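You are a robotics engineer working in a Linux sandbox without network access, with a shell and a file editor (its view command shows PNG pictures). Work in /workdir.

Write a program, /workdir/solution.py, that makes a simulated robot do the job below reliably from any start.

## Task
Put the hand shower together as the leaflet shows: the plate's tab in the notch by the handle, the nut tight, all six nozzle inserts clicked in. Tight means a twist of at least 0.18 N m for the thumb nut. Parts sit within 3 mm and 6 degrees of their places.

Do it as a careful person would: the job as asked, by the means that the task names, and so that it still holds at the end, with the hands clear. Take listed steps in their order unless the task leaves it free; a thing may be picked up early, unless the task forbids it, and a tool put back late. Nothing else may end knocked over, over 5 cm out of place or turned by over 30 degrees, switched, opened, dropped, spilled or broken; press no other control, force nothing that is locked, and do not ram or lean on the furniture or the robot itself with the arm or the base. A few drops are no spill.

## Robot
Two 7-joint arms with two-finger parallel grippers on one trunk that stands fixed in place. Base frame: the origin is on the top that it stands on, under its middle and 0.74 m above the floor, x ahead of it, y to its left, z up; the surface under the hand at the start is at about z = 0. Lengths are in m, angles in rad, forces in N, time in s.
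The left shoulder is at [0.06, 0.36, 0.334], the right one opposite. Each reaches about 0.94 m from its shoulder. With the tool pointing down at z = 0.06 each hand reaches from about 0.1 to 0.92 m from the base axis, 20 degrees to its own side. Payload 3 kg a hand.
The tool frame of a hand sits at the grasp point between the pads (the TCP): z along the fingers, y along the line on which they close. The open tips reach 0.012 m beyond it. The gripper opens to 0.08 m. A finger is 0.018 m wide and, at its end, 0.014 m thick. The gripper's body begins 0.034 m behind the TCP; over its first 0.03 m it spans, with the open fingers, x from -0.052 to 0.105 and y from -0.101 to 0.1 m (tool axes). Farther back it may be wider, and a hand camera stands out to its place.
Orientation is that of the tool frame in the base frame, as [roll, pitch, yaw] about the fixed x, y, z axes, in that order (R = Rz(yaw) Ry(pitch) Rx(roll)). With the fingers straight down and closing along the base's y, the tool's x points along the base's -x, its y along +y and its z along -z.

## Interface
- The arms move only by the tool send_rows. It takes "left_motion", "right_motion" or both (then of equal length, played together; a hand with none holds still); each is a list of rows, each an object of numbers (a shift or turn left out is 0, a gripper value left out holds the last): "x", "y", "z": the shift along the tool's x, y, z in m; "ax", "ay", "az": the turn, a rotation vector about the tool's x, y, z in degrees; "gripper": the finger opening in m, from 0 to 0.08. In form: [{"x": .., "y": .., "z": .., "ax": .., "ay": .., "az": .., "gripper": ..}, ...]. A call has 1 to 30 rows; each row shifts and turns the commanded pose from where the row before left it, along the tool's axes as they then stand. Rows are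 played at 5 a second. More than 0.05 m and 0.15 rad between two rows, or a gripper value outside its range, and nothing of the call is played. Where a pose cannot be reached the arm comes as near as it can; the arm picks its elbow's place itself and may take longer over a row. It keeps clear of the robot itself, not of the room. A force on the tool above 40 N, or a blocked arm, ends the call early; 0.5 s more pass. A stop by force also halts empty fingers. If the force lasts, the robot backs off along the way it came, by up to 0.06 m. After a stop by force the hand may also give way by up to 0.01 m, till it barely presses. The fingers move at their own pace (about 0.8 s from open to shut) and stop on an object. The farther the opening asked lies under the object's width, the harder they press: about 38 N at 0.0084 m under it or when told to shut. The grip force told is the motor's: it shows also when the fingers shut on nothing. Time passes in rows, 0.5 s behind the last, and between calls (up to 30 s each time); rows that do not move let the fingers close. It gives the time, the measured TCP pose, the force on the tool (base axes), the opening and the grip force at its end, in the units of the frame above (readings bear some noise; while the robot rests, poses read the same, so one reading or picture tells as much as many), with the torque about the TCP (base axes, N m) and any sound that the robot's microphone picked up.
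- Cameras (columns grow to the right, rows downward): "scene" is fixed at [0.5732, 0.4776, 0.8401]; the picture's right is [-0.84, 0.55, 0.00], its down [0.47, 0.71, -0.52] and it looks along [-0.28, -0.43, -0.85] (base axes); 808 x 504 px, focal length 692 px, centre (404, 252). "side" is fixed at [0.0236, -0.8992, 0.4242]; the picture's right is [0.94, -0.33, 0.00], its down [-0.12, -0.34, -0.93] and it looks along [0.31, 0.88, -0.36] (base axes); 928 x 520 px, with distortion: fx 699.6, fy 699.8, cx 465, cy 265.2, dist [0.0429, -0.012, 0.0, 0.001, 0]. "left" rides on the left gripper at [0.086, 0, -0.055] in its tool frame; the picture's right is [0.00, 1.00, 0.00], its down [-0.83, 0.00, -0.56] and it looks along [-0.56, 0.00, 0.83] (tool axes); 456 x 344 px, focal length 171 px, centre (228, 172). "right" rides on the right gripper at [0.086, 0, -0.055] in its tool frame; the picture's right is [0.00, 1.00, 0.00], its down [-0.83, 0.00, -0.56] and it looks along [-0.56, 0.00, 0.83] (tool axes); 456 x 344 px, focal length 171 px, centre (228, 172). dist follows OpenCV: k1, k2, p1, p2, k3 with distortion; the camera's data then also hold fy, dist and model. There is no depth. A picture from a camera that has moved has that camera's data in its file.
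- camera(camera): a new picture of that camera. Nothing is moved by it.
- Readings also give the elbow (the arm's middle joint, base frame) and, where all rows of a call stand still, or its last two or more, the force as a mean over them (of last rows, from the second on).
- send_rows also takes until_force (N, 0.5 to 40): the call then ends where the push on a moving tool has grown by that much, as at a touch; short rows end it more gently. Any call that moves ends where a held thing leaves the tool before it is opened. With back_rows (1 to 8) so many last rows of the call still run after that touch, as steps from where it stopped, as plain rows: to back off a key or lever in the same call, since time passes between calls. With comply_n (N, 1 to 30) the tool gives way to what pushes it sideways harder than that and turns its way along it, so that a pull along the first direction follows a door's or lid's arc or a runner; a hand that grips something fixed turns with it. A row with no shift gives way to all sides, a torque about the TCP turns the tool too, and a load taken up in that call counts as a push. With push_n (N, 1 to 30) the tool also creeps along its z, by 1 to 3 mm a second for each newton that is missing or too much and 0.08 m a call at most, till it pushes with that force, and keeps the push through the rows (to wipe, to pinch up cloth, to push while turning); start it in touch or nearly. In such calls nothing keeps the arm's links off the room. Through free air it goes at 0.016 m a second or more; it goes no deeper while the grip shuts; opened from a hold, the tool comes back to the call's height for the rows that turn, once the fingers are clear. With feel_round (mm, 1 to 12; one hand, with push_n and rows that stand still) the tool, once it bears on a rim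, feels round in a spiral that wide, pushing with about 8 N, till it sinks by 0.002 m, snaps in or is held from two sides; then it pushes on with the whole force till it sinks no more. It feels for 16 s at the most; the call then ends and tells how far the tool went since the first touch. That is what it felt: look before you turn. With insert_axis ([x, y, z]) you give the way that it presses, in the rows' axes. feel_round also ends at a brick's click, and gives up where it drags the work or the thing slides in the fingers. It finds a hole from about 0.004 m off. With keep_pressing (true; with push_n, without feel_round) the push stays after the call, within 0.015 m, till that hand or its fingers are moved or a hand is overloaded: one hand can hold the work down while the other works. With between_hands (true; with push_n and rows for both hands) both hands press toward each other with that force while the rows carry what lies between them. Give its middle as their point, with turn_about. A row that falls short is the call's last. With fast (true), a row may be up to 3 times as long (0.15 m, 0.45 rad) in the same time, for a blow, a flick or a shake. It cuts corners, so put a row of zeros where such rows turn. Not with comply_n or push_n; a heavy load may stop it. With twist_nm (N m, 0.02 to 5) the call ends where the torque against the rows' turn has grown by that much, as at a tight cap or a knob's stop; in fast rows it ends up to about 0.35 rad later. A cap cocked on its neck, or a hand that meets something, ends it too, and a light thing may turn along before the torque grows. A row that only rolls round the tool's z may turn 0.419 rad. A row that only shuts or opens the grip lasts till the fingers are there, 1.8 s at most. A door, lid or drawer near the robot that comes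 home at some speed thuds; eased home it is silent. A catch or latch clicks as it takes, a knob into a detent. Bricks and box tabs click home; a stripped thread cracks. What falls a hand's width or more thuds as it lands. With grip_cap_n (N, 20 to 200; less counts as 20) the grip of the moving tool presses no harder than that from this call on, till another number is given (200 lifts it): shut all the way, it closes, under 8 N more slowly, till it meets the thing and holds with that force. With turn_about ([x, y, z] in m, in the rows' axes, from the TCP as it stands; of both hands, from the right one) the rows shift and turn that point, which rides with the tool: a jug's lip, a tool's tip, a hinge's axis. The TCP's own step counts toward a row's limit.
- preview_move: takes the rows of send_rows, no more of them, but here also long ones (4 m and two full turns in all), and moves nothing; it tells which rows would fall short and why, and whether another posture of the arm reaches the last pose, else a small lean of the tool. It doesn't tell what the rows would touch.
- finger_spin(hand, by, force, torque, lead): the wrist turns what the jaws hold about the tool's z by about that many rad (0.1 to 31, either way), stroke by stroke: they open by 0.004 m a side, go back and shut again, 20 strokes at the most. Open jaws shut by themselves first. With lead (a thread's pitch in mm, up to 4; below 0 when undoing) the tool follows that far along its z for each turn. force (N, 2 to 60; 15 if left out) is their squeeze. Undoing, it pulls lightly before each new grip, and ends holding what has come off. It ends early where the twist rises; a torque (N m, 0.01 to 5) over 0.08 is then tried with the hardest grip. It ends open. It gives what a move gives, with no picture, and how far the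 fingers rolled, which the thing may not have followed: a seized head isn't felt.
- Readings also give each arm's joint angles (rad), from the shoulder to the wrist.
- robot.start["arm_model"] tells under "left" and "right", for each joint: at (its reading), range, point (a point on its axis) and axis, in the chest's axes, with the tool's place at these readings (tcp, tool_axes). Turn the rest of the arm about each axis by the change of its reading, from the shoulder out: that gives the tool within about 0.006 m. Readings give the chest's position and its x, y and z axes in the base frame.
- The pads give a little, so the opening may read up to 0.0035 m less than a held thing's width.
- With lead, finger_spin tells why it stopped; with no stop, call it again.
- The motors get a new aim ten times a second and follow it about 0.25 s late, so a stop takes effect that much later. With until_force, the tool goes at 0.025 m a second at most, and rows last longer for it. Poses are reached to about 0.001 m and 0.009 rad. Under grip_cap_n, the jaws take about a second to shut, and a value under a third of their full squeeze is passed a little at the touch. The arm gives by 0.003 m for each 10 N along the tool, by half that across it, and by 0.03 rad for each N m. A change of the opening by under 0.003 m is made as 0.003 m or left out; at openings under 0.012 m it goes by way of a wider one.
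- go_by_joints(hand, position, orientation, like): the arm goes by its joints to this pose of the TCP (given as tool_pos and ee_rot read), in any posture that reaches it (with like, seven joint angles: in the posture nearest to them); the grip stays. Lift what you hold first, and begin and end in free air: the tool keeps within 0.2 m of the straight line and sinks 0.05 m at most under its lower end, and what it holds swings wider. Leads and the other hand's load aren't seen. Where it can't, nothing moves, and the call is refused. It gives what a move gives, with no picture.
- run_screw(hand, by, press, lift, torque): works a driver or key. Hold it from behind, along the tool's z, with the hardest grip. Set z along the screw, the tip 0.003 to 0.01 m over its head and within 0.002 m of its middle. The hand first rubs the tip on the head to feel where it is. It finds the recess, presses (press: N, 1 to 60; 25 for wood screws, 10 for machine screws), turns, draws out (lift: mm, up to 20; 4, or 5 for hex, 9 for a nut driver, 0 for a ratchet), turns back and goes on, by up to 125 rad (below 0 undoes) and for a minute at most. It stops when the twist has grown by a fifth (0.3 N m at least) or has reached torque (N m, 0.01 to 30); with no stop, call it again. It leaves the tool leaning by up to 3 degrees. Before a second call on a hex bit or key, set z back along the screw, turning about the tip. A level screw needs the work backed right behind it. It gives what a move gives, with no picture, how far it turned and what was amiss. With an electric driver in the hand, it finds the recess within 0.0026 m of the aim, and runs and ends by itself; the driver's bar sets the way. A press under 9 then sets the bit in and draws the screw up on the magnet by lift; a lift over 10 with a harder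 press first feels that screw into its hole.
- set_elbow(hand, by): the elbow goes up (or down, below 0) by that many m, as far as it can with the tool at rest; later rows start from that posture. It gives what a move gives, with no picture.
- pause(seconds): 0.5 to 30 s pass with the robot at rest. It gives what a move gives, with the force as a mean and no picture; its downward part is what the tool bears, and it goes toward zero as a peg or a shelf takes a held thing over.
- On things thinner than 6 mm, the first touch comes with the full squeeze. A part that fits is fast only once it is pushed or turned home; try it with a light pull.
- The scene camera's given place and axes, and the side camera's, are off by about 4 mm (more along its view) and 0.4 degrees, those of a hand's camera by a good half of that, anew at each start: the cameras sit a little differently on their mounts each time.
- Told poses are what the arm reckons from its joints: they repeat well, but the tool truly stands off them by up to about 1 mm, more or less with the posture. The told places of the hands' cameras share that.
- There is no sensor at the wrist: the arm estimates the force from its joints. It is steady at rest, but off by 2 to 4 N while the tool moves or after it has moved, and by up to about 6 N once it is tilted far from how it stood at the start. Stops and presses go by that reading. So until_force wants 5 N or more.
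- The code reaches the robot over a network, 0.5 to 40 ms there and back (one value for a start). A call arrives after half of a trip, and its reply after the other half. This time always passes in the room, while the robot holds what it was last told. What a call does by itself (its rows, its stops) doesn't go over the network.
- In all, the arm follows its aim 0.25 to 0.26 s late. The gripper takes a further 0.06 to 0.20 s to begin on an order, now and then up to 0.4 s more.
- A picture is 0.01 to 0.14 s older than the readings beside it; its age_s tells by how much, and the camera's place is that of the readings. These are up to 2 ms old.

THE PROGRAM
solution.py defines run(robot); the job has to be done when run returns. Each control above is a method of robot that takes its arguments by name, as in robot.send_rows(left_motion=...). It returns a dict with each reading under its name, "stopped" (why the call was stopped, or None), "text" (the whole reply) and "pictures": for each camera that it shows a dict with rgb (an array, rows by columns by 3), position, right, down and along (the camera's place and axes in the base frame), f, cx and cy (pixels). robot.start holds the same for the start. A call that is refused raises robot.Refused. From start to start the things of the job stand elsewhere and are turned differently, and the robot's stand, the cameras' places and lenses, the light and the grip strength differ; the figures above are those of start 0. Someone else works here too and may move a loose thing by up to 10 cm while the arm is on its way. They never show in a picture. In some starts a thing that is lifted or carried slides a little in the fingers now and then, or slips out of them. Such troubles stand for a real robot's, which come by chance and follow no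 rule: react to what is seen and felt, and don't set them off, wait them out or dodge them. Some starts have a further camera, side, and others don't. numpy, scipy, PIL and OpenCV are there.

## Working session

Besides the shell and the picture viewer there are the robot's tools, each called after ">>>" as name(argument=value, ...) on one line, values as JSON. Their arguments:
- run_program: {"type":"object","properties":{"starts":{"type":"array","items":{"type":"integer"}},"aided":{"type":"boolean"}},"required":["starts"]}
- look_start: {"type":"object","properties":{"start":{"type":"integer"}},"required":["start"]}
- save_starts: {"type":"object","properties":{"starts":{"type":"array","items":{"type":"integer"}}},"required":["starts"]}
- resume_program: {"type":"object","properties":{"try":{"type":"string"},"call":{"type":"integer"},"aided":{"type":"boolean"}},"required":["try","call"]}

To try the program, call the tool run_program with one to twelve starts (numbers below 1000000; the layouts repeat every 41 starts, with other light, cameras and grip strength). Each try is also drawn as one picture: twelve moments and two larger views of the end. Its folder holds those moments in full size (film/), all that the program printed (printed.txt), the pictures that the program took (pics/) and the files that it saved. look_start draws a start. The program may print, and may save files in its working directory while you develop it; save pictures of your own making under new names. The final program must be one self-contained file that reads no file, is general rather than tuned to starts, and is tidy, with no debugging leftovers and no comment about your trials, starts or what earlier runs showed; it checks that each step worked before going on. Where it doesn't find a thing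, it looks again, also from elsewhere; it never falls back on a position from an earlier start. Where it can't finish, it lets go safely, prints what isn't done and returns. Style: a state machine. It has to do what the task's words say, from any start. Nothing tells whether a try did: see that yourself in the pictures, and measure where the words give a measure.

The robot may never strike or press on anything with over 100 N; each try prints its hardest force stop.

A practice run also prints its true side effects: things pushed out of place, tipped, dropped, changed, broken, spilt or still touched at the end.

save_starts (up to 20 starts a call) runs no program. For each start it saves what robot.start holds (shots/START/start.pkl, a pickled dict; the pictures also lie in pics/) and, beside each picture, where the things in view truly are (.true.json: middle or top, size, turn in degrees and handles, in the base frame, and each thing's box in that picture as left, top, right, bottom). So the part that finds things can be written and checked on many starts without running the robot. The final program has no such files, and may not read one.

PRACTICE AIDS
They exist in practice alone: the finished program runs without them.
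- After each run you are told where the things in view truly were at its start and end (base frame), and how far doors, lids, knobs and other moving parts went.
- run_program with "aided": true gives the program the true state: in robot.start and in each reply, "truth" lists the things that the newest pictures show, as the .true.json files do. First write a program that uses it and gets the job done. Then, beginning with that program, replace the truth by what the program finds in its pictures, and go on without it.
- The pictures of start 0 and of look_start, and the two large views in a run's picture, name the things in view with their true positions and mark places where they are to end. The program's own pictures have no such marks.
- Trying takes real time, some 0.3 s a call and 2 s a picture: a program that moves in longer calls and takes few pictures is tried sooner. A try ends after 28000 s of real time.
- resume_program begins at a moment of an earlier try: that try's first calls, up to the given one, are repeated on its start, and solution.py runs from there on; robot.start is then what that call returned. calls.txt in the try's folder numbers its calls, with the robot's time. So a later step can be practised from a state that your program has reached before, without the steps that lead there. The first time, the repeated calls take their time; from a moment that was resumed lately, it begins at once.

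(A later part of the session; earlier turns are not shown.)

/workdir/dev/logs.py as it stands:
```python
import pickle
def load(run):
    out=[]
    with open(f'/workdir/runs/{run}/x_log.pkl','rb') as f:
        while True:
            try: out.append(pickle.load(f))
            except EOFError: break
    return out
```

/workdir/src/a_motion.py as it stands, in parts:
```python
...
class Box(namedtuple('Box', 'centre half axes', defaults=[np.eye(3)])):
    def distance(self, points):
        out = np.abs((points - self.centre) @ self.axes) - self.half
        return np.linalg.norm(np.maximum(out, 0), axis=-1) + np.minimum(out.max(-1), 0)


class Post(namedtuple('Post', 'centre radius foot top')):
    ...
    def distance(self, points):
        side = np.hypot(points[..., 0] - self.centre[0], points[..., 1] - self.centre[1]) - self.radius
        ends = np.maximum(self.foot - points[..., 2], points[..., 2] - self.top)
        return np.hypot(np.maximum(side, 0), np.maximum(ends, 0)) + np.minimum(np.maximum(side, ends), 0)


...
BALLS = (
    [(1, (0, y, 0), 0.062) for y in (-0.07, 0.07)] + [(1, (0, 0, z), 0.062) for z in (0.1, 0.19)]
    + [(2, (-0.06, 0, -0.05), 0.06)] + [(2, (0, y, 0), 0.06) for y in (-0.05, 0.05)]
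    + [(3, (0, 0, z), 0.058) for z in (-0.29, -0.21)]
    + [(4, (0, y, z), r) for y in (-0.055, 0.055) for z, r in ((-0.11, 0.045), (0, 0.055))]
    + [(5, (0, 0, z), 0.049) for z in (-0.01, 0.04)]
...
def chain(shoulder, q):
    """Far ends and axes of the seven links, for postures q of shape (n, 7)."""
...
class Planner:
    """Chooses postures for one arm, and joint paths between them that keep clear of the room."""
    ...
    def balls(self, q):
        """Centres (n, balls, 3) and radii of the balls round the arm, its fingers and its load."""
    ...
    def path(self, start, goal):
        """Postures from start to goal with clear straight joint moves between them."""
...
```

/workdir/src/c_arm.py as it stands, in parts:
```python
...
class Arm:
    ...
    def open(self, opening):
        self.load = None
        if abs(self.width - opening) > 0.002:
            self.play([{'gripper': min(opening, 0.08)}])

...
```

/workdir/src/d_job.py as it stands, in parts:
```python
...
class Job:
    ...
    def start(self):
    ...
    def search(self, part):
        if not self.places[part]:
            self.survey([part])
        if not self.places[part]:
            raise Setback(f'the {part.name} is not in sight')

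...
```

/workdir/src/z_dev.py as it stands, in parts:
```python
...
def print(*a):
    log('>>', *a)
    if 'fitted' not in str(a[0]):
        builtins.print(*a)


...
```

```bash
cd /workdir && cat runs/023_start22/x_dev.txt | cut -c1-260 | sed -n 1,200p | grep -v "look " | tail -60
```

```text
      refused go_by_joints it found no way there; nothing moved right from [ 0.39 -0.53 -0.96  2.93 -1.42  0.55 -1.28] to [ 0.39 -0.53 -0.96  2.93 -1.43  0.54 -1.28] [ 0.3871 -0.4965  0.1781] [ 0.387 -0.496  0.177] load None
>> lift_out: the right arm finds no way there
== lift_out thumb nut t=209.5 cpu=19 turns=0.00
      refused go_by_joints it found no way there; nothing moved right from [ 0.39 -0.53 -0.96  2.93 -1.42  0.55 -1.28] to [ 0.69 -0.16 -1.07  2.9  -2.04  0.08 -0.98] [ 0.3871 -0.4965  0.1781] [ 0.365 -0.381  0.113] load None
      refused go_by_joints it found no way there; nothing moved right from [ 0.39 -0.53 -0.96  2.93 -1.42  0.55 -1.28] to [ 0.54 -0.34 -1.02  2.92 -1.73  0.31 -1.13] [ 0.3871 -0.4965  0.1781] [ 0.397 -0.438  0.148] load None
      refused go_by_joints it found no way there; nothing moved right from [ 0.39 -0.53 -0.96  2.93 -1.42  0.55 -1.28] to [ 0.46 -0.44 -0.99  2.93 -1.58  0.43 -1.21] [ 0.3871 -0.4965  0.1781] [ 0.397 -0.469  0.164] load None
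      refused go_by_joints it found no way there; nothing moved right from [ 0.39 -0.53 -0.96  2.93 -1.42  0.55 -1.28] to [ 0.43 -0.48 -0.97  2.93 -1.5   0.49 -1.24] [ 0.3871 -0.4965  0.1781] [ 0.393 -0.484  0.171] load None
      refused go_by_joints it found no way there; nothing moved right from [ 0.39 -0.53 -0.96  2.93 -1.42  0.55 -1.28] to [ 0.41 -0.51 -0.97  2.93 -1.46  0.52 -1.26] [ 0.3871 -0.4965  0.1781] [ 0.39  -0.491  0.175] load None
      refused go_by_joints it found no way there; nothing moved right from [ 0.39 -0.53 -0.96  2.93 -1.42  0.55 -1.28] to [ 0.4  -0.52 -0.96  2.93 -1.44  0.53 -1.27] [ 0.3871 -0.4965  0.1781] [ 0.388 -0.494  0.176] load None
      refused go_by_joints it found no way there; nothing moved right from [ 0.39 -0.53 -0.96  2.93 -1.42  0.55 -1.28] to [ 0.39 -0.53 -0.96  2.93 -1.43  0.54 -1.28] [ 0.3871 -0.4965  0.1781] [ 0.388 -0.495  0.177] load None
      refused go_by_joints it found no way there; nothing moved right from [ 0.39 -0.53 -0.96  2.93 -1.42  0.55 -1.28] to [ 0.61 -0.17 -1.04  2.9  -2.05  0.08 -0.89] [ 0.3871 -0.4965  0.1781] [ 0.367 -0.394  0.117] load None
      refused go_by_joints it found no way there; nothing moved right from [ 0.39 -0.53 -0.96  2.93 -1.42  0.55 -1.28] to [ 0.5  -0.35 -1.    2.92 -1.74  0.31 -1.08] [ 0.3871 -0.4965  0.1781] [ 0.397 -0.447  0.151] load None
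      refused go_by_joints it found no way there; nothing moved right from [ 0.39 -0.53 -0.96  2.93 -1.42  0.55 -1.28] to [ 0.44 -0.44 -0.98  2.93 -1.58  0.43 -1.18] [ 0.3871 -0.4965  0.1781] [ 0.396 -0.474  0.165] load None
      refused go_by_joints it found no way there; nothing moved right from [ 0.39 -0.53 -0.96  2.93 -1.42  0.55 -1.28] to [ 0.42 -0.49 -0.97  2.93 -1.5   0.49 -1.23] [ 0.3871 -0.4965  0.1781] [ 0.392 -0.486  0.172] load None
      refused go_by_joints it found no way there; nothing moved right from [ 0.39 -0.53 -0.96  2.93 -1.42  0.55 -1.28] to [ 0.4  -0.51 -0.96  2.93 -1.46  0.52 -1.26] [ 0.3871 -0.4965  0.1781] [ 0.39  -0.492  0.175] load None
      refused go_by_joints it found no way there; nothing moved right from [ 0.39 -0.53 -0.96  2.93 -1.42  0.55 -1.28] to [ 0.4  -0.52 -0.96  2.93 -1.44  0.53 -1.27] [ 0.3871 -0.4965  0.1781] [ 0.388 -0.494  0.176] load None
      refused go_by_joints it found no way there; nothing moved right from [ 0.39 -0.53 -0.96  2.93 -1.42  0.55 -1.28] to [ 0.39 -0.53 -0.96  2.93 -1.43  0.54 -1.28] [ 0.3871 -0.4965  0.1781] [ 0.387 -0.496  0.177] load None
>> lift_out: the right arm finds no way there
== lift_out thumb nut t=209.5 cpu=20 turns=0.00
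      refused go_by_joints it found no way there; nothing moved right from [ 0.39 -0.53 -0.96  2.93 -1.42  0.55 -1.28] to [ 0.61 -0.17 -1.04  2.9  -2.05  0.08 -0.89] [ 0.3871 -0.4965  0.1781] [ 0.367 -0.394  0.117] load None
      refused go_by_joints it found no way there; nothing moved right from [ 0.39 -0.53 -0.96  2.93 -1.42  0.55 -1.28] to [ 0.5  -0.35 -1.    2.92 -1.74  0.31 -1.08] [ 0.3871 -0.4965  0.1781] [ 0.397 -0.447  0.151] load None
      refused go_by_joints it found no way there; nothing moved right from [ 0.39 -0.53 -0.96  2.93 -1.42  0.55 -1.28] to [ 0.44 -0.44 -0.98  2.93 -1.58  0.43 -1.18] [ 0.3871 -0.4965  0.1781] [ 0.396 -0.474  0.165] load None
      refused go_by_joints it found no way there; nothing moved right from [ 0.39 -0.53 -0.96  2.93 -1.42  0.55 -1.28] to [ 0.42 -0.49 -0.97  2.93 -1.5   0.49 -1.23] [ 0.3871 -0.4965  0.1781] [ 0.392 -0.486  0.172] load None
      refused go_by_joints it found no way there; nothing moved right from [ 0.39 -0.53 -0.96  2.93 -1.42  0.55 -1.28] to [ 0.4  -0.51 -0.96  2.93 -1.46  0.52 -1.26] [ 0.3871 -0.4965  0.1781] [ 0.39  -0.492  0.175] load None
      refused go_by_joints it found no way there; nothing moved right from [ 0.39 -0.53 -0.96  2.93 -1.42  0.55 -1.28] to [ 0.4  -0.52 -0.96  2.93 -1.44  0.53 -1.27] [ 0.3871 -0.4965  0.1781] [ 0.388 -0.494  0.176] load None
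      refused go_by_joints it found no way there; nothing moved right from [ 0.39 -0.53 -0.96  2.93 -1.42  0.55 -1.28] to [ 0.39 -0.53 -0.96  2.93 -1.43  0.54 -1.28] [ 0.3871 -0.4965  0.1781] [ 0.387 -0.496  0.177] load None
      refused go_by_joints it found no way there; nothing moved right from [ 0.39 -0.53 -0.96  2.93 -1.42  0.55 -1.28] to [ 0.69 -0.16 -1.07  2.9  -2.04  0.08 -0.98] [ 0.3871 -0.4965  0.1781] [ 0.365 -0.381  0.113] load None
      refused go_by_joints it found no way there; nothing moved right from [ 0.39 -0.53 -0.96  2.93 -1.42  0.55 -1.28] to [ 0.54 -0.34 -1.02  2.92 -1.73  0.31 -1.13] [ 0.3871 -0.4965  0.1781] [ 0.397 -0.438  0.148] load None
      refused go_by_joints it found no way there; nothing moved right from [ 0.39 -0.53 -0.96  2.93 -1.42  0.55 -1.28] to [ 0.46 -0.44 -0.99  2.93 -1.58  0.43 -1.21] [ 0.3871 -0.4965  0.1781] [ 0.397 -0.469  0.164] load None
      refused go_by_joints it found no way there; nothing moved right from [ 0.39 -0.53 -0.96  2.93 -1.42  0.55 -1.28] to [ 0.43 -0.48 -0.97  2.93 -1.5   0.49 -1.24] [ 0.3871 -0.4965  0.1781] [ 0.393 -0.484  0.171] load None
      refused go_by_joints it found no way there; nothing moved right from [ 0.39 -0.53 -0.96  2.93 -1.42  0.55 -1.28] to [ 0.41 -0.51 -0.97  2.93 -1.46  0.52 -1.26] [ 0.3871 -0.4965  0.1781] [ 0.39  -0.491  0.175] load None
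      refused go_by_joints it found no way there; nothing moved right from [ 0.39 -0.53 -0.96  2.93 -1.42  0.55 -1.28] to [ 0.4  -0.52 -0.96  2.93 -1.44  0.53 -1.27] [ 0.3871 -0.4965  0.1781] [ 0.388 -0.494  0.176] load None
      refused go_by_joints it found no way there; nothing moved right from [ 0.39 -0.53 -0.96  2.93 -1.42  0.55 -1.28] to [ 0.39 -0.53 -0.96  2.93 -1.43  0.54 -1.28] [ 0.3871 -0.4965  0.1781] [ 0.388 -0.495  0.177] load None
>> lift_out: the right arm finds no way there
== lift_out thumb nut t=209.5 cpu=21 turns=0.00
      refused go_by_joints it found no way there; nothing moved right from [ 0.39 -0.53 -0.96  2.93 -1.42  0.55 -1.28] to [ 0.69 -0.16 -1.07  2.9  -2.04  0.08 -0.98] [ 0.3871 -0.4965  0.1781] [ 0.365 -0.381  0.113] load None
      refused go_by_joints it found no way there; nothing moved right from [ 0.39 -0.53 -0.96  2.93 -1.42  0.55 -1.28] to [ 0.54 -0.34 -1.02  2.92 -1.73  0.31 -1.13] [ 0.3871 -0.4965  0.1781] [ 0.397 -0.438  0.148] load None
      refused go_by_joints it found no way there; nothing moved right from [ 0.39 -0.53 -0.96  2.93 -1.42  0.55 -1.28] to [ 0.46 -0.44 -0.99  2.93 -1.58  0.43 -1.21] [ 0.3871 -0.4965  0.1781] [ 0.397 -0.469  0.164] load None
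      refused go_by_joints it found no way there; nothing moved right from [ 0.39 -0.53 -0.96  2.93 -1.42  0.55 -1.28] to [ 0.43 -0.48 -0.97  2.93 -1.5   0.49 -1.24] [ 0.3871 -0.4965  0.1781] [ 0.393 -0.484  0.171] load None
      refused go_by_joints it found no way there; nothing moved right from [ 0.39 -0.53 -0.96  2.93 -1.42  0.55 -1.28] to [ 0.41 -0.51 -0.97  2.93 -1.46  0.52 -1.26] [ 0.3871 -0.4965  0.1781] [ 0.39  -0.491  0.175] load None
      refused go_by_joints it found no way there; nothing moved right from [ 0.39 -0.53 -0.96  2.93 -1.42  0.55 -1.28] to [ 0.4  -0.52 -0.96  2.93 -1.44  0.53 -1.27] [ 0.3871 -0.4965  0.1781] [ 0.388 -0.494  0.176] load None
      refused go_by_joints it found no way there; nothing moved right from [ 0.39 -0.53 -0.96  2.93 -1.42  0.55 -1.28] to [ 0.39 -0.53 -0.96  2.93 -1.43  0.54 -1.28] [ 0.3871 -0.4965  0.1781] [ 0.388 -0.495  0.177] load None
      refused go_by_joints it found no way there; nothing moved right from [ 0.39 -0.53 -0.96  2.93 -1.42  0.55 -1.28] to [ 0.61 -0.17 -1.04  2.9  -2.05  0.08 -0.89] [ 0.3871 -0.4965  0.1781] [ 0.367 -0.394  0.117] load None
      refused go_by_joints it found no way there; nothing moved right from [ 0.39 -0.53 -0.96  2.93 -1.42  0.55 -1.28] to [ 0.5  -0.35 -1.    2.92 -1.74  0.31 -1.08] [ 0.3871 -0.4965  0.1781] [ 0.397 -0.447  0.151] load None
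      refused go_by_joints it found no way there; nothing moved right from [ 0.39 -0.53 -0.96  2.93 -1.42  0.55 -1.28] to [ 0.44 -0.44 -0.98  2.93 -1.58  0.43 -1.18] [ 0.3871 -0.4965  0.1781] [ 0.396 -0.474  0.165] load None
      refused go_by_joints it found no way there; nothing moved right from [ 0.39 -0.53 -0.96  2.93 -1.42  0.55 -1.28] to [ 0.42 -0.49 -0.97  2.93 -1.5   0.49 -1.23] [ 0.3871 -0.4965  0.1781] [ 0.392 -0.486  0.172] load None
      refused go_by_joints it found no way there; nothing moved right from [ 0.39 -0.53 -0.96  2.93 -1.42  0.55 -1.28] to [ 0.4  -0.51 -0.96  2.93 -1.46  0.52 -1.26] [ 0.3871 -0.4965  0.1781] [ 0.39  -0.492  0.175] load None
      refused go_by_joints it found no way there; nothing moved right from [ 0.39 -0.53 -0.96  2.93 -1.42  0.55 -1.28] to [ 0.4  -0.52 -0.96  2.93 -1.44  0.53 -1.27] [ 0.3871 -0.4965  0.1781] [ 0.388 -0.494  0.176] load None
      refused go_by_joints it found no way there; nothing moved right from [ 0.39 -0.53 -0.96  2.93 -1.42  0.55 -1.28] to [ 0.39 -0.53 -0.96  2.93 -1.43  0.54 -1.28] [ 0.3871 -0.4965  0.1781] [ 0.387 -0.496  0.177] load None
>> lift_out: the right arm finds no way there
== lift_out thumb nut t=209.5 cpu=21 turns=0.00
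      refused go_by_joints it found no way there; nothing moved right from [ 0.39 -0.53 -0.96  2.93 -1.42  0.55 -1.28] to [ 0.69 -0.16 -1.07  2.9  -2.04  0.08 -0.98] [ 0.3871 -0.4965  0.1781] [ 0.365 -0.381  0.113] load None
      refused go_by_joints it found no way there; nothing moved right from [ 0.39 -0.53 -0.96  2.93 -1.42  0.55 -1.28] to [ 0.54 -0.34 -1.02  2.92 -1.73  0.31 -1.13] [ 0.3871 -0.4965  0.1781] [ 0.397 -0.438  0.148] load None
      refused go_by_joints it found no way there; nothing moved right from [ 0.39 -0.53 -0.96  2.93 -1.42  0.55 -1.28] to [ 0.46 -0.44 -0.99  2.93 -1.58  0.43 -1.21] [ 0.3871 -0.4965  0.1781] [ 0.397 -0.469  0.164] load None
      refused go_by_joints it found no way there; nothing moved right from [ 0.39 -0.53 -0.96  2.93 -1.42  0.55 -1.28] to [ 0.43 -0.48 -0.97  2.93 -1.5   0.49 -1.24] [ 0.3871 -0.4965  0.1781] [ 0.393 -0.484  0.171] load None
      refused go_by_joints it found no way there; nothing moved right from [ 0.39 -0.53 -0.96  2.93 -1.42  0.55 -1.28] to [ 0.41 -0.51 -0.97  2.93 -1.46  0.52 -1.26] [ 0.3871 -0.4965  0.1781] [ 0.39  -0.491  0.175] load None
      refused go_by_joints it found no way there; nothing moved right from [ 0.39 -0.53 -0.96  2.93 -1.42  0.55 -1.28] to [ 0.4  -0.52 -0.96  2.93 -1.44  0.53 -1.27] [ 0.3871 -0.4965  0.1781] [ 0.388 -0.494  0.176] load None
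      refused go_by_joints it found no way there; nothing moved right from [ 0.39 -0.53 -0.96  2.93 -1.42  0.55 -1.28] to [ 0.39 -0.53 -0.96  2.93 -1.43  0.54 -1.28] [ 0.3871 -0.4965  0.1781] [ 0.388 -0.495  0.177] load None
      refused go_by_joints it found no way there; nothing moved right from [ 0.39 -0.53 -0.96  2.93 -1.42  0.55 -1.28] to [ 0.61 -0.17 -1.04  2.9  -2.05  0.08 -0.89] [ 0.3871 -0.4965  0.1781] [ 0.367 -0.394  0.117] load None
      refused go_by_joints it found no way there; nothing moved right from [ 0.39 -0.53 -0.96  2.93 -1.42  0.55 -1.28] to [ 0.5  -0.35 -1.    2.92 -1.74  0.31 -1.08] [ 0.3871 -0.4965  0.1781] [ 0.397 -0.447  0.151] load None
```

```bash
cd /workdir && cat runs/023_start13/x_dev.txt | cut -c1-200 | grep -v "look " | grep -v "^== pick\|^== check" | head -150
```

```text
== start flow disc t=0.0 cpu=1 turns=0.00
== survey_table flow disc t=4.7 cpu=1 turns=0.00
== calibrate_left flow disc t=10.2 cpu=7 turns=0.00
== lift_out flow disc t=29.1 cpu=8 turns=0.00
      note left send_rows {'until_force': 10} 36.6 [ 0.0698 -0.0849  0.0151] [-1.2, -0.7, 0.6] w 0.073 []
== set_down flow disc t=39.6 cpu=9 turns=0.00
      note left send_rows {'until_force': 6} 43.9 [0.3826 0.1899 0.0165] [-1.2, 0.3, 1.0] w 0.0525 []
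      note left send_rows {'until_force': 10} 51.3 [0.3807 0.1909 0.0147] [-1.5, 0.5, 1.2] w 0.0725 []
== put_on_stud flow disc t=54.2 cpu=9 turns=0.00
      in hand flow disc [-0.   0.2 -0.4] tilt 0 dyaw -0.0 w 0.0526
      seat [ 0.2    -0.1697  0.0267]
      in hand flow disc [-0.5  0.1 -0.6] tilt 0 dyaw -0.0 w 0.0526
      note left send_rows {'until_force': 8} 64.3 [ 0.1994 -0.17    0.0267] [-1.0, 0.8, 1.3] w 0.0526 ["stopped in row 13 (left hand): the force on the tool changed by as much as was asked; the comman
>> flow disc fitted
== lift_out rotor t=68.8 cpu=10 turns=0.00
      close left send_rows 6 0.01 [-1.24  0.34 -0.17  2.64 -1.02  0.44  2.74]
      note left send_rows {'until_force': 10} 77.0 [0.0965 0.005  0.0171] [-2.3, -0.4, 1.0] w 0.0467 []
      close left send_rows 6 0.01 [-1.23  0.34 -0.18  2.64 -1.04  0.44  2.76]
== set_down rotor t=79.9 cpu=12 turns=0.00
      note left send_rows {'until_force': 6} 84.6 [0.3863 0.1946 0.0182] [-3.1, 0.9, 2.1] w 0.0259 ["stopped in row 4 (left hand): the force on the tool changed by as much as was asked; the commanded 
      note left send_rows {'until_force': 10} 94.1 [0.3784 0.1897 0.0139] [-0.8, 0.6, 1.1] w 0.047 []
== put_on_stud rotor t=96.6 cpu=13 turns=0.00
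      in hand rotor [1.2 0.2 0.3] tilt 1 dyaw -0.0 w 0.0266
      seat [ 0.1993 -0.169   0.0349]
      in hand rotor [ 1.6 -0.   0.5] tilt 0 dyaw -0.0 w 0.0266
      note left send_rows {'until_force': 8} 103.2 [ 0.1994 -0.1694  0.0684] [-1.1, 0.8, 0.3] w 0.0266 ["stopped in row 4 (left hand): the force on the tool changed by as much as was asked; the comman
      note left send_rows {'push_n': 8, 'feel_round': 3} 122.1 [ 0.2023 -0.1677  0.035 ] [-3.9, 3.7, 10.0] w 0.0266 ['the left tool went since the first touch: [0.0025, 0.0012, -0.0001]']
>> rotor fitted
      note left send_rows {'until_force': 10} 133.4 [0.2964 0.047  0.0236] [-1.7, 0.8, 1.6] w 0.0477 []
      note left send_rows {} 136.2 [0.2963 0.047  0.09  ] [-0.2, 0.5, -1.4] w 0.0 ['stopped in row 3 (left hand): the held thing left the tool; the commanded pose is now the measured one']
>> the face plate left the fingers
== put_on_stud face plate t=136.2 cpu=14 turns=0.00
      note left send_rows {'until_force': 10} 153.0 [0.2942 0.0489 0.0227] [-1.4, 0.8, -0.1] w 0.0477 []
== put_on_stud face plate t=155.7 cpu=16 turns=0.00
      in hand face plate [-0.2  0.1  0.7] tilt 0 dyaw 0.9 w 0.0282
      seat [ 0.2027 -0.1683  0.0527]
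      in hand face plate [-0.4  0.6 -0.1] tilt 0 dyaw 0.3 w 0.0282
      note left send_rows {'until_force': 8} 164.0 [ 0.2027 -0.1683  0.0529] [-1.0, 1.2, 1.7] w 0.0282 ["stopped in row 9 (left hand): the force on the tool changed by as much as was asked; the comman
>> face plate fitted
      note left send_rows {'until_force': 10} 177.5 [0.1159 0.167  0.0148] [-1.4, 0.4, 1.9] w 0.0602 []
== put_on_stud spray ring t=180.8 cpu=16 turns=0.00
      in hand spray ring [ 1.  -0.   0.5] tilt 0 dyaw -0.0 w 0.0397
      seat [ 0.2023 -0.1677  0.0548]
      in hand spray ring [ 0.8 -0.5  0.9] tilt 1 dyaw -0.0 w 0.0397
      note left send_rows {'until_force': 8} 192.2 [ 0.2022 -0.1676  0.0553] [-0.8, 0.2, 2.3] w 0.0397 ["stopped in row 6 (left hand): the force on the tool changed by as much as was asked; the comman
>> spray ring fitted
== slide_body thumb nut t=195.1 cpu=17 turns=0.00
      note left send_rows {'until_force': 10} 202.1 [ 0.2024 -0.1674  0.0545] [-1.9, 0.5, 0.3] w 0.0597 []
== calibrate_right thumb nut t=213.9 cpu=17 turns=0.00
== fetch_nut thumb nut t=236.3 cpu=18 turns=0.00
      refused go_by_joints it found no way there; nothing moved right from [-1.05  0.83  1.61  2.82 -1.08  1.29 -0.62] to [-2.02  1.64  1.99  2.99 -1.17  1.7  -0.59] [ 0.2629 -0.2006  0.1045] [ 0.31  
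      refused go_by_joints it found no way there; nothing moved right from [-1.05  0.83  1.61  2.82 -1.08  1.29 -0.62] to [-1.53  1.23  1.8   2.91 -1.12  1.5  -0.61] [ 0.2629 -0.2006  0.1045] [ 0.284 
      refused go_by_joints it found no way there; nothing moved right from [-1.05  0.83  1.61  2.82 -1.08  1.29 -0.62] to [-1.29  1.03  1.7   2.86 -1.1   1.39 -0.62] [ 0.2629 -0.2006  0.1045] [ 0.269 
      refused go_by_joints it found no way there; nothing moved right from [-1.17  0.91  1.66  2.84 -1.08  1.33 -0.62] to [-1.29  1.03  1.7   2.86 -1.1   1.39 -0.62] [ 0.2645 -0.2094  0.1153] [ 0.269 
      refused go_by_joints it found no way there; nothing moved right from [-1.23  0.95  1.69  2.85 -1.08  1.35 -0.62] to [-1.29  1.03  1.7   2.86 -1.1   1.39 -0.62] [ 0.2663 -0.2142  0.1215] [ 0.269 
      refused go_by_joints it found no way there; nothing moved right from [-1.23  0.95  1.69  2.85 -1.08  1.35 -0.62] to [-1.26  0.99  1.7   2.86 -1.09  1.37 -0.62] [ 0.2663 -0.2142  0.1215] [ 0.268 
      refused go_by_joints it found no way there; nothing moved right from [-1.23  0.95  1.69  2.85 -1.08  1.35 -0.62] to [-1.25  0.97  1.69  2.85 -1.08  1.36 -0.62] [ 0.2663 -0.2142  0.1215] [ 0.267 
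      refused go_by_joints it found no way there; nothing moved right from [-1.23  0.95  1.69  2.85 -1.08  1.35 -0.62] to [-2.02  1.7   1.99  3.02 -1.17  1.76 -0.17] [ 0.2663 -0.2142  0.1215] [ 0.301 
      refused go_by_joints it found no way there; nothing moved right from [-1.23  0.95  1.69  2.85 -1.08  1.35 -0.62] to [-1.63  1.33  1.84  2.93 -1.12  1.55 -0.4 ] [ 0.2663 -0.2142  0.1215] [ 0.284 
      refused go_by_joints it found no way there; nothing moved right from [-1.23  0.95  1.69  2.85 -1.08  1.35 -0.62] to [-1.43  1.14  1.76  2.89 -1.1   1.45 -0.51] [ 0.2663 -0.2142  0.1215] [ 0.273 
      refused go_by_joints it found no way there; nothing moved right from [-1.23  0.95  1.69  2.85 -1.08  1.35 -0.62] to [-1.33  1.05  1.73  2.87 -1.09  1.4  -0.57] [ 0.2663 -0.2142  0.1215] [ 0.269 
      refused go_by_joints it found no way there; nothing moved right from [-1.23  0.95  1.69  2.85 -1.08  1.35 -0.62] to [-1.28  1.    1.71  2.86 -1.08  1.37 -0.6 ] [ 0.2663 -0.2142  0.1215] [ 0.268 
      refused go_by_joints it found no way there; nothing moved right from [-1.23  0.95  1.69  2.85 -1.08  1.35 -0.62] to [-1.25  0.97  1.7   2.86 -1.08  1.36 -0.61] [ 0.2663 -0.2142  0.1215] [ 0.267 
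      refused go_by_joints it found no way there; nothing moved right from [-1.25  0.96  1.7   2.86 -1.08  1.35 -0.62] to [-1.25  0.97  1.7   2.86 -1.08  1.36 -0.61] [ 0.267  -0.2153  0.1227] [ 0.267 
== lift_out thumb nut t=261.7 cpu=23 turns=0.00
      note right send_rows {'until_force': 10} 275.9 [ 0.064  -0.4855  0.0166] [1.3, -2.4, -0.1] w 0.053 []
== set_down thumb nut t=277.9 cpu=24 turns=0.00
      note right send_rows {'until_force': 6} 290.1 [0.4049 0.2148 0.0178] [-1.3, -0.9, -0.2] w 0.0326 []
== hold_handle thumb nut t=292.3 cpu=25 turns=0.00
      close right go_by_joints 6 0.002 [ 0.3   0.47  0.98  2.51 -1.18  0.58 -0.37]
      note right send_rows {'until_force': 10} 308.4 [ 0.2468 -0.0451  0.0209] [-0.1, 0.2, 1.2] w 0.0547 []
      note left send_rows {'until_force': 10} 318.3 [0.4001 0.2099 0.0142] [0.1, 0.7, 0.7] w 0.0526 []
== put_on_stud thumb nut t=320.3 cpu=26 turns=0.00
      in hand thumb nut [-1.3  0.3  0.5] tilt 0 dyaw -0.0 w 0.033
      seat [0.2985 0.1119 0.0632]
      in hand thumb nut [-0.8 -0.2 -0. ] tilt 0 dyaw -0.0 w 0.033
      note left send_rows {'until_force': 8} 327.5 [0.2979 0.1123 0.0703] [0.3, -0.2, 1.8] w 0.033 ["stopped in row 3 (left hand): the force on the tool changed by as much as was asked; the commanded 
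== screw_down thumb nut t=327.5 cpu=27 turns=0.00
      note left send_rows {} 329.8 [0.2982 0.1121 0.0702] [0.3, 1.9, 1.7] w 0.0331 ['stopped in row 3 (left hand): the torque grew by the amount asked; the commanded pose is now the measured one']
      note left send_rows {} 384.1 [0.2986 0.1114 0.0655] [-1.6, 0.9, 1.0] w 0.0333 ['stopped in row 6 (left hand): the torque grew by the amount asked; the commanded pose is now the measured one']
      note left send_rows {} 425.8 [0.2989 0.1114 0.0641] [-2.2, 2.0, 2.7] w 0.0333 ['stopped in row 4 (left hand): the torque grew by the amount asked; the commanded pose is now the measured one']
      note left send_rows {} 432.4 [0.2993 0.1116 0.0637] [-0.5, 0.9, 0.1] w 0.033 ['stopped in row 8 (left hand): the torque grew by the amount asked; the commanded pose is now the measured one']
>> thumb nut fitted
      note right send_rows {'until_force': 10} 454.2 [ 0.2992 -0.3746  0.0281] [-0.5, -0.5, 0.4] w 0.037 []
== put_in_hole nozzle insert t=456.2 cpu=28 turns=5.60
      refused go_by_joints it found no way there; nothing moved right from [ 0.31 -0.15 -0.46  2.67 -1.58 -0.32 -0.52] to [ 0.85  0.   -0.03  2.24 -0.81  0.35 -0.59] [ 0.4983 -0.2702  0.2591] [0.474 0
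      in hand nozzle insert [-0.2 -0.8 -0.6] tilt 0 dyaw -0.0 w 0.0176
      seat [0.3067 0.074  0.0541]
      in hand nozzle insert [-0.2 -0.9 -0.6] tilt 0 dyaw -0.0 w 0.0184
      note right send_rows {'until_force': 8} 467.7 [0.3075 0.0736 0.0549] [-1.1, 0.2, 0.8] w 0.0184 ["stopped in row 4 (right hand): the force on the tool changed by as much as was asked; the command
== press_home nozzle insert t=467.7 cpu=29 turns=5.60
      note right send_rows {'push_n': 25} 469.8 [0.3081 0.0756 0.0534] [-2.1, -6.9, 24.7] w 0.0184 ['heard: snap']
>> nozzle insert fitted
      note right send_rows {'until_force': 10} 485.3 [ 0.3501 -0.3738  0.0269] [0.6, -0.2, 0.3] w 0.0384 []
== put_in_hole nozzle insert t=487.6 cpu=29 turns=5.60
      refused go_by_joints it found no way there; nothing moved right from [ 0.64  0.32 -0.83  2.55 -2.56 -0.44 -0.7 ] to [ 0.87  0.21 -0.38  2.57 -1.63 -0.17 -1.1 ] [ 0.3505 -0.3734  0.0906] [ 0.382 
      refused go_by_joints it found no way there; nothing moved right from [ 0.84  0.21 -0.35  2.57 -1.63 -0.16 -1.09] to [ 1.11  0.1   0.07  2.59 -0.69  0.11 -1.49] [ 0.3813 -0.0656  0.1136] [0.209 0
      in hand nozzle insert [ 0.9 -0.2 -0.9] tilt 0 dyaw -0.0 w 0.0176
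      seat [0.3358 0.1015 0.0529]
      in hand nozzle insert [ 1.  -1.1 -0.7] tilt 1 dyaw -0.0 w 0.0176
      note right send_rows {'until_force': 8} 499.6 [0.3364 0.102  0.053 ] [-0.8, -0.6, 2.0] w 0.0182 ["stopped in row 4 (right hand): the force on the tool changed by as much as was asked; the comman
== press_home nozzle insert t=499.6 cpu=29 turns=5.60
      note right send_rows {'push_n': 25} 501.7 [0.3374 0.1037 0.0519] [-2.4, -5.0, 23.1] w 0.0184 []
>> press_home: the insert did not click
== press_home nozzle insert t=503.5 cpu=29 turns=5.60
== put_in_hole nozzle insert t=503.5 cpu=29 turns=5.60
      in hand nozzle insert [ 0.2  0.1 -1.5] tilt 0 dyaw -0.0 w 0.0182
      seat [0.3375 0.1012 0.0529]
      in hand nozzle insert [ 0.7 -0.2 -0.8] tilt 0 dyaw -0.0 w 0.0182
      note right send_rows {'until_force': 8} 509.8 [0.338  0.1016 0.053 ] [-0.7, -2.1, -0.4] w 0.0182 ["stopped in row 4 (right hand): the force on the tool changed by as much as was asked; the comma
== press_home nozzle insert t=509.8 cpu=30 turns=5.60
      note right send_rows {'push_n': 25} 511.9 [0.3385 0.1026 0.052 ] [-2.4, -7.6, 26.5] w 0.0184 []
>> press_home: the insert did not click
== press_home nozzle insert t=513.5 cpu=30 turns=5.60
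== put_in_hole nozzle insert t=513.5 cpu=30 turns=5.60
      in hand nozzle insert [ 0.9 -0.1 -1. ] tilt 0 dyaw -0.0 w 0.0182
      seat [0.3382 0.1003 0.0529]
      in hand nozzle insert [ 0.9  0.1 -0.6] tilt 0 dyaw -0.0 w 0.0182
      note right send_rows {'until_force': 8} 519.6 [0.3382 0.1001 0.0532] [-0.7, -1.5, 1.5] w 0.0182 ["stopped in row 4 (right hand): the force on the tool changed by as much as was asked; the comman
== press_home nozzle insert t=519.6 cpu=30 turns=5.60
      note right send_rows {'push_n': 25} 521.7 [0.3396 0.1014 0.0521] [-3.2, -5.7, 24.9] w 0.0182 ['heard: snap']
>> nozzle insert fitted
      note right send_rows {'until_force': 10} 536.3 [ 0.2995 -0.4299  0.0284] [0.1, -1.4, 0.8] w 0.0382 []
== put_in_hole nozzle insert t=538.5 cpu=30 turns=5.60
      in hand nozzle insert [-0.1 -0.3 -0.2] tilt 0 dyaw -0.0 w 0.0173
      seat [0.3327 0.1373 0.0544]
      in hand nozzle insert [-0.3 -0.3 -0.2] tilt 1 dyaw -0.0 w 0.0173
      note right send_rows {'until_force': 8} 550.6 [0.333  0.1378 0.0555] [0.3, -0.4, 1.6] w 0.0179 ["stopped in row 4 (right hand): the force on the tool changed by as much as was asked; the command
== press_home nozzle insert t=550.6 cpu=31 turns=5.60
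      note right send_rows {'push_n': 25} 552.7 [0.3334 0.1385 0.0541] [-2.1, -5.8, 24.7] w 0.0179 ['heard: snap']
>> nozzle insert fitted
      note right send_rows {'until_force': 10} 571.0 [ 0.3503 -0.4293  0.0265] [0.1, -1.5, 1.5] w 0.0389 []
== put_in_hole nozzle insert t=573.0 cpu=31 turns=5.60
      refused go_by_joints it found no way there; nothing moved right from [ 0.39 -0.01 -0.61  2.51 -2.07 -0.33 -0.67] to [ 0.9   0.03  0.1   2.28 -1.55 -0.09 -0.57] [ 0.497  -0.3191  0.2161] [0.284 0
      in hand nozzle insert [ 0.4 -0.6 -0.9] tilt 1 dyaw -0.0 w 0.0176
      seat [0.3001 0.152  0.0525]
      in hand nozzle insert [-0.1  0.  -1.2] tilt 1 dyaw -0.0 w 0.0176
      note right send_rows {'until_force': 8} 585.5 [0.3006 0.1527 0.0529] [1.0, -1.4, 5.9] w 0.0182 []
== press_home nozzle insert t=585.5 cpu=32 turns=5.60
      note right send_rows {'push_n': 25} 587.6 [0.3008 0.1539 0.0519] [-0.9, -5.4, 25.4] w 0.0184 ['heard: snap']
>> nozzle insert fitted
      note right send_rows {'until_force': 10} 602.2 [ 0.2984 -0.4842  0.0278] [-1.0, -1.6, -0.4] w 0.0384 []
== put_in_hole nozzle insert t=604.4 cpu=32 turns=5.60
      in hand nozzle insert [ 0.3 -0.5 -0.4] tilt 0 dyaw -0.0 w 0.0176
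      seat [0.2707 0.1302 0.0538]
      in hand nozzle insert [ 0.4 -0.7 -0.5] tilt 0 dyaw -0.0 w 0.0184
      note right send_rows {'until_force': 8} 615.8 [0.2708 0.131  0.0592] [0.2, -0.9, 0.3] w 0.0184 ["stopped in row 4 (right hand): the force on the tool changed by as much as was asked; the command
== press_home nozzle insert t=615.8 cpu=33 turns=5.60
      note right send_rows {'push_n': 25} 617.9 [0.2712 0.132  0.053 ] [-3.0, -7.4, 23.1] w 0.0184 ['heard: snap']
>> nozzle insert fitted
```

```bash
cd /workdir && cat dev/mk.sh; cat dev/fake.py | head -120; grep -h "refused" runs/02[0-3]*/x_dev.txt | wc -l; ls runs/023_start22; head -5 runs/023_start22/calls.txt; tail -3 runs/023_start22/calls.txt; nproc
```

```text
#!/bin/bash
# mk.sh dev|final [extra]
cd /workdir/src
case $1 in
 dev) cat a_motion.py b_vision.py c_arm.py d_job.py z_dev.py $2 > ../solution.py;;
 final) cat a_motion.py b_vision.py c_arm.py d_job.py > ../solution.py;;
esac
python3 -m py_compile ../solution.py
# kinematic stand-in for the robot, to exercise planning and the state machine offline
import sys,time,io,contextlib,traceback;sys.path.insert(0,'/workdir/dev')
from sum2 import truth
import pickle,numpy as np
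def build():
    G={}
    exec(compile(''.join(open(f'/workdir/src/{f}.py').read() for f in ('a_motion','b_vision','b_stub','c_arm','d_job')),'sol','exec'),G);return G
class Fake:
    class Refused(Exception):pass
    def __init__(s,G,n):
        s.G=G;d=pickle.load(open(f'/workdir/shots/{n}/start.pkl','rb'));s.start=d
        s.T=[dict(t) for t in truth(n)]
        if not any(t['name']=='flow disc' for t in s.T): s.T.append(dict(name='flow disc',centre=[.13,-.05,.005],yaw=0,tilt=0,foot_top_z=[0,.009]))
        ins=[t for t in s.T if t['name']=='nozzle insert']
        if len(ins)<6:
            s.T=[t for t in s.T if t not in ins];x=min(t['centre'][0] for t in ins) if ins else .349;y=max(t['centre'][1] for t in ins) if ins else -.3
            s.T+=[dict(name='nozzle insert',centre=[x+.052*i,y-.055*j,.015],yaw=0,tilt=0,foot_top_z=[.006,.023]) for i in(0,1) for j in(0,1,2)]
        s.P={h:G['Planner'](h,d['arm_model'][h]) for h in('left','right')}
        s.q={h:np.array(d[h+'_joint angles'])*G['JOINT_SIGNS'][h] for h in s.P};s.w={h:.08 for h in s.P};s.held={h:None for h in s.P};s.t=0;s.shut=dict(left=0,right=0);s.hist=[];s.calls=0;s.pics=0
    def reply(s,text='',stopped=None):
        r=dict(t=round(s.t,1),text=text,stopped=stopped);s.calls+=1
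        for h in s.P:
            p,R=s.P[h].tool_pose(s.q[h]);r[h+'_tool_pos']=p;r[h+'_ee_rot']=s.G['Rotation'].from_matrix(R).as_euler('xyz');r[h+'_width']=s.w[h];r[h+'_joint angles']=s.q[h]*s.G['JOINT_SIGNS'][h];r[h+'_force']=[0,0,0];r[h+'_finger_force']=30*s.shut[h]
        return r
    def setq(s,h,q):
        p0,R0=s.P[h].tool_pose(s.q[h]);s.q[h]=q;s.hist.append((h,q));p,R=s.P[h].tool_pose(q);t=s.held[h]
        if t and not(t['name']=='thumb nut' and t.get('on')):
            group=[t]
            if t['name']=='spray ring' and t.get('on'): group=[u for u in s.T if u.get('on') or u['name']=='shower body']
            for u in group:
                c0=np.array(u['centre']);c=p+R@R0.T@(c0-p0) if len(group)==1 else c0+(p-p0)*[1,1,0];u['centre']=c;u['foot_top_z']=[z+c[2]-c0[2] for z in u['foot_top_z']]
                if len(group)==1:D=R@R0.T;u['yaw']+=np.degrees(np.arctan2(D[1,0],D[0,0]))
    def send_rows(s,left_motion=None,right_motion=None,until_force=None,push_n=None,twist_nm=None,**k):
        G=s.G;h='left' if left_motion else 'right';p,R=s.P[h].tool_pose(s.q[h]);s.t+=1
        for r in left_motion or right_motion:
            s.t+=.2;p=p+R@[r.get(a,0) for a in'xyz'];R=R@G['Rotation'].from_rotvec([r.get(a,0) for a in('ax','ay','az')],degrees=True).as_matrix()
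            q,m=G['follow'](s.P[h].shoulder,s.q[h][None],p[None],R[None]);s.setq(h,np.clip(q[0],*s.P[h].limits.T))
            if 'gripper' in r:
                s.t+=1;s.shut[h]=r['gripper']==0
                if r['gripper']>0:
                    s.w[h]=r['gripper']
                    if s.held[h] and s.held[h]['centre'][2]>.012 and s.held[h]['foot_top_z'][0]>.008:s.held[h]['on']=True
                    s.held[h]=None
                else:
                    c=[t for t in s.T if np.hypot(*(np.array(t['centre'])-p)[:2])<.012 and abs(t['centre'][2]-p[2])<.02 and not(t.get('on') and t['name'] not in('spray ring','thumb nut'))];c.sort(key=lambda t:-t['centre'][2])
                    if c:s.held[h]=c[0];s.w[h]={p.name:p.width for p in(G[k] for k in('DISC','ROTOR','PLATE','RING','NUT','INSERT'))}[c[0]['name']]
                    else:s.w[h]=.026 if h=='right' else 0
        return s.reply('heard: snap' if push_n else '','twist' if twist_nm==.3 else None)
    def go_by_joints(s,hand,position,orientation,like):
        G=s.G;q,m=G['follow'](s.P[hand].shoulder,(np.array(like)*G['JOINT_SIGNS'][hand])[None],np.array([position]),G['Rotation'].from_euler('xyz',orientation).as_matrix()[None])
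        s.t+=1+np.abs(q[0]-s.q[hand]).max()/.75;s.setq(hand,q[0]);return s.reply()
    def preview_move(s,**k):return dict(text='every row is in reach')
    def finger_spin(s,hand,**k):
        s.held[hand]['on']=True;s.held[hand]=None;s.t+=170;s.w[hand]=.042;r=s.reply('',"the twist rose");r['fingers rolled']=30;return r
    def camera(s,camera):
        s.G['TRUTH'][:]=[dict(t) for t in s.T];s.pics+=1;return dict(pictures={camera:None},truth=s.G['TRUTH'])
if __name__=='__main__':
    G=build()
    for n in map(int,sys.argv[1:]):
        r=Fake(G,n);out=io.StringIO();t=time.time()
        with contextlib.redirect_stdout(out):
            try:G['run'](r)
            except Exception:traceback.print_exc(file=out)
        L=[l for l in out.getvalue().split('\n') if l and 'fitted' not in l and 'snap' not in l]
        print(n,f'cpu {time.time()-t:.0f} sim {r.t:.0f} calls {r.calls} pics {r.pics}',L,flush=True)
189
calls.txt
film
film.png
pics
printed.txt
solution.py
x_dev.txt
x_log.pkl
1 1.0 s send_rows
2 3.0 s send_rows
3 3.7 s send_rows
4 5.1 s send_rows
5 6.3 s go_by_joints
173 223.9 s go_by_joints
174 225.7 s go_by_joints
175 227.4 s go_by_joints
2
```

```bash
cd /workdir && cat > dev/sc1.py <<'EOF'
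import re, glob, pickle, sys
import numpy as np
np.set_printoptions(precision=3, suppress=True, linewidth=200)
exec(open('src/a_motion.py').read())
st = pickle.load(open('shots/0/start.pkl','rb'))
P = {h: Planner(h, st['arm_model'][h]) for h in ('left','right')}
print(P['right'].limits, P['right'].shoulder)
rows=[]
for f in sorted(glob.glob('runs/*/x_dev.txt')):
    for l in open(f):
        m = re.search(r'refused go_by_joints .*? (left|right) from \[(.*?)\] to \[(.*?)\]', l)
        if m:
            a, b = (np.array(m.group(k).split(), float) for k in (2,3))
            rows.append((f, m.group(1), a, b))
seen=[]
for f,h,a,b in rows:
    if np.abs(a-b).max()<0.08 and not any(np.abs(b-s).max()<.05 for s in seen):
        seen.append(b)
        p=P[h]
        c,r=p.balls(b[None]); c=c[0]
        outer=[k for k,bb in enumerate(BALLS) if bb[0]>=4][0]
        g=[(post.distance(c[outer:])-r[outer:]) for post in p.base]
        d=np.linalg.norm(c[outer:,None]-c[None,:4],axis=2)-r[outer:,None]-r[None,:4]
        L=chain(p.shoulder,b[None])
        w=L[3][0][0]-p.shoulder
        print(f[5:18],h,b,'wrist',w,'r',round(np.hypot(*w[:2]),3),'posts',[(int(x.argmin())+outer,round(x.min(),3)) for x in g],'upper',np.unravel_index(d.argmin(),d.shape),round(d.min(),3))
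for k,b in enumerate(BALLS): print(k,b)
EOF
python dev/sc1.py
```

```text
[[-2.862  2.862]
 [-1.15   1.728]
 [-2.862  2.862]
 [ 0.105  3.037]
 [-2.862  2.862]
 [-0.576  3.124]
 [-3.448  1.877]] [ 0.06  -0.36   0.334]
023_start13/x right [-1.26  0.99  1.7   2.86 -1.09  1.37 -0.62] wrist [0.24  0.123 0.012] r 0.27 posts [(28, np.float64(0.132)), (28, np.float64(0.092)), (11, np.float64(0.088))] upper (np.int64(2), np.int64(1)) 0.034
023_start22/x right [-1.85  1.32  1.82  2.9  -1.04  1.57 -0.63] wrist [ 0.251 -0.018  0.052] r 0.252 posts [(28, np.float64(0.153)), (28, np.float64(0.107)), (11, np.float64(0.077))] upper (np.int64(2), np.int64(1)) 0.029
023_start22/x right [-1.86  1.32  1.83  2.91 -1.04  1.57 -0.58] wrist [ 0.248 -0.018  0.053] r 0.248 posts [(28, np.float64(0.152)), (28, np.float64(0.106)), (11, np.float64(0.074))] upper (np.int64(2), np.int64(1)) 0.027
023_start22/x right [ 0.42 -0.56 -0.98  2.93 -1.44  0.58 -1.28] wrist [ 0.208 -0.129  0.036] r 0.245 posts [(21, np.float64(0.231)), (21, np.float64(0.187)), (11, np.float64(0.057))] upper (np.int64(2), np.int64(0)) 0.023
023_start22/x right [ 0.41 -0.51 -0.97  2.93 -1.46  0.52 -1.26] wrist [ 0.209 -0.128  0.031] r 0.246 posts [(21, np.float64(0.227)), (21, np.float64(0.183)), (11, np.float64(0.057))] upper (np.int64(2), np.int64(0)) 0.023
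023_start3/x_ right [-1.84  1.27  1.81  2.9  -1.02  1.54 -0.62] wrist [ 0.253 -0.014  0.047] r 0.253 posts [(28, np.float64(0.148)), (28, np.float64(0.102)), (11, np.float64(0.078))] upper (np.int64(2), np.int64(1)) 0.029
0 (1, (0, -0.07, 0), 0.062)
1 (1, (0, 0.07, 0), 0.062)
2 (1, (0, 0, 0.1), 0.062)
3 (1, (0, 0, 0.19), 0.062)
4 (2, (-0.06, 0, -0.05), 0.06)
5 (2, (0, -0.05, 0), 0.06)
6 (2, (0, 0.05, 0), 0.06)
7 (3, (0, 0, -0.29), 0.058)
8 (3, (0, 0, -0.21), 0.058)
9 (4, (0, -0.055, -0.11), 0.045)
10 (4, (0, -0.055, 0), 0.055)
11 (4, (0, 0.055, -0.11), 0.045)
12 (4, (0, 0.055, 0), 0.055)
13 (5, (0, 0, -0.01), 0.049)
14 (5, (0, 0, 0.04), 0.049)
15 (6, (0, 0, -0.125), 0.046)
16 (6, (-0.056, 0, -0.122), 0.03)
17 (6, (0, -0.07, -0.066), 0.032)
18 (6, (0, -0.035, -0.066), 0.032)
19 (6, (0, 0, -0.066), 0.032)
20 (6, (0, 0.035, -0.066), 0.032)
21 (6, (0, 0.07, -0.066), 0.032)
22 (6, (0, -0.07, -0.095), 0.032)
23 (6, (0, 0.07, -0.095), 0.032)
24 (6, (0.05, 0, -0.08), 0.016)
25 (6, (0.088, 0, -0.058), 0.019)
```

```bash
cd /workdir && cat >> dev/sc1.py <<'EOF'
print('-----')
sys.path.insert(0,'dev')
from logs import load
def selfgap(p,q):
    c,r=p.balls(q)
    d=np.linalg.norm(c[:,9:,None]-c[:,None,:3],axis=3)-r[9:,None]-r[None,:3]
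    return d.min((1,2))
ok=[]
for f in sorted(glob.glob('runs/02*/x_log.pkl')):
    with open(f,'rb') as fh:
        while True:
            try: e=pickle.load(fh)
            except EOFError: break
            if 'q' in e: ok.append((selfgap(P[e['hand']],e['q'][None])[0],e['hand'],e['q'].round(2)))
ok.sort(key=lambda x:x[0])
for o in ok[:14]: print('ok',round(o[0],3),*o[1:])
seen=[]
for f,h,a,b in rows:
    if f<'runs/022' or any(np.abs(b-s).max()<.25 for s in seen): continue
    seen.append(b)
    q=np.linspace(a,b,20)
    print(f[5:18],h,a,b,'goal',selfgap(P[h],b[None]).round(3),'way',selfgap(P[h],q).min().round(3))
EOF
python dev/sc1.py | sed -n '/-----/,$p'
```

```text
-----
ok 0.034 right [-0.39 -1.07  0.85  3.03  0.81  1.15  1.27]
ok 0.035 right [-0.39 -1.07  0.85  3.03  0.81  1.15  1.26]
ok 0.035 left [-0.23  0.15 -1.25  2.84 -2.63 -0.29 -0.13]
ok 0.036 right [-0.38 -1.06  0.84  3.03  0.79  1.13  1.29]
ok 0.045 right [-0.17  0.16 -1.21  2.82 -2.6  -0.31 -1.37]
ok 0.046 right [ 0.12 -0.97 -0.88  2.97 -0.81  1.09 -1.6 ]
ok 0.046 right [ 0.12 -0.97 -0.88  2.97 -0.8   1.08 -1.6 ]
ok 0.046 right [ 0.12 -0.97 -0.89  2.97 -0.81  1.09 -1.6 ]
ok 0.057 right [-0.81  0.24 -0.87  2.81 -2.74 -0.42 -0.49]
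ok 0.077 right [ 0.84  0.16 -1.03  2.71 -2.76 -0.37 -0.81]
ok 0.083 left [-1.93  0.22  1.    2.73  2.58 -0.35  0.91]
ok 0.086 right [ 1.17 -0.73 -0.53  2.98 -0.46  0.87 -0.51]
ok 0.086 right [ 1.17 -0.72 -0.54  2.98 -0.46  0.87 -0.51]
ok 0.087 right [ 0.64  0.21 -1.07  2.68 -2.66 -0.4  -0.88]
023_start13/x right [-1.05  0.83  1.61  2.82 -1.08  1.29 -0.62] [-2.02  1.64  1.99  2.99 -1.17  1.7  -0.59] goal [0.009] way 0.009
023_start13/x right [-1.05  0.83  1.61  2.82 -1.08  1.29 -0.62] [-1.53  1.23  1.8   2.91 -1.12  1.5  -0.61] goal [0.023] way 0.023
023_start13/x right [-1.23  0.95  1.69  2.85 -1.08  1.35 -0.62] [-1.26  0.99  1.7   2.86 -1.09  1.37 -0.62] goal [0.034] way 0.034
023_start13/x right [-1.23  0.95  1.69  2.85 -1.08  1.35 -0.62] [-2.02  1.7   1.99  3.02 -1.17  1.76 -0.17] goal [0.001] way 0.001
023_start13/x right [ 0.31 -0.15 -0.46  2.67 -1.58 -0.32 -0.52] [ 0.85  0.   -0.03  2.24 -0.81  0.35 -0.59] goal [0.229] way 0.119
023_start13/x right [ 0.64  0.32 -0.83  2.55 -2.56 -0.44 -0.7 ] [ 0.87  0.21 -0.38  2.57 -1.63 -0.17 -1.1 ] goal [0.147] way 0.141
023_start13/x right [ 0.84  0.21 -0.35  2.57 -1.63 -0.16 -1.09] [ 1.11  0.1   0.07  2.59 -0.69  0.11 -1.49] goal [0.163] way 0.146
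023_start13/x right [ 0.39 -0.01 -0.61  2.51 -2.07 -0.33 -0.67] [ 0.9   0.03  0.1   2.28 -1.55 -0.09 -0.57] goal [0.207] way 0.154
023_start2/x_ left [-1.95  0.27  0.94  2.37  2.   -0.28 -0.88] [-1.46  0.3   0.31  2.26  1.08  0.2  -0.49] goal [0.217] way 0.173
023_start22/x left [-1.94  0.24  1.04  2.72  2.52 -0.36  0.99] [-1.44  0.27  0.33  2.47  1.35  0.15  0.55] goal [0.17] way 0.086
023_start22/x right [-1.68  1.01  1.66  2.81 -0.92  1.45 -0.68] [-1.85  1.32  1.82  2.9  -1.04  1.57 -0.63] goal [0.029] way 0.029
023_start22/x right [ 0.12 -0.97 -0.88  2.97 -0.8   1.08 -1.6 ] [ 0.55 -0.38 -1.04  2.92 -1.73  0.35 -1.13] goal [0.019] way 0.019
023_start22/x right [ 0.39 -0.59 -0.97  2.94 -1.37  0.62 -1.31] [ 0.42 -0.56 -0.98  2.93 -1.44  0.58 -1.28] goal [0.023] way 0.023
023_start22/x right [ 0.39 -0.55 -0.96  2.93 -1.4   0.57 -1.3 ] [ 0.61 -0.17 -1.04  2.9  -2.04  0.09 -0.89] goal [0.027] way 0.022
023_start3/x_ right [ 0.42  0.32 -0.78  2.54 -2.58 -0.43 -0.86] [ 0.6   0.28 -0.45  2.47 -1.75 -0.09 -1.14] goal [0.169] way 0.146
```

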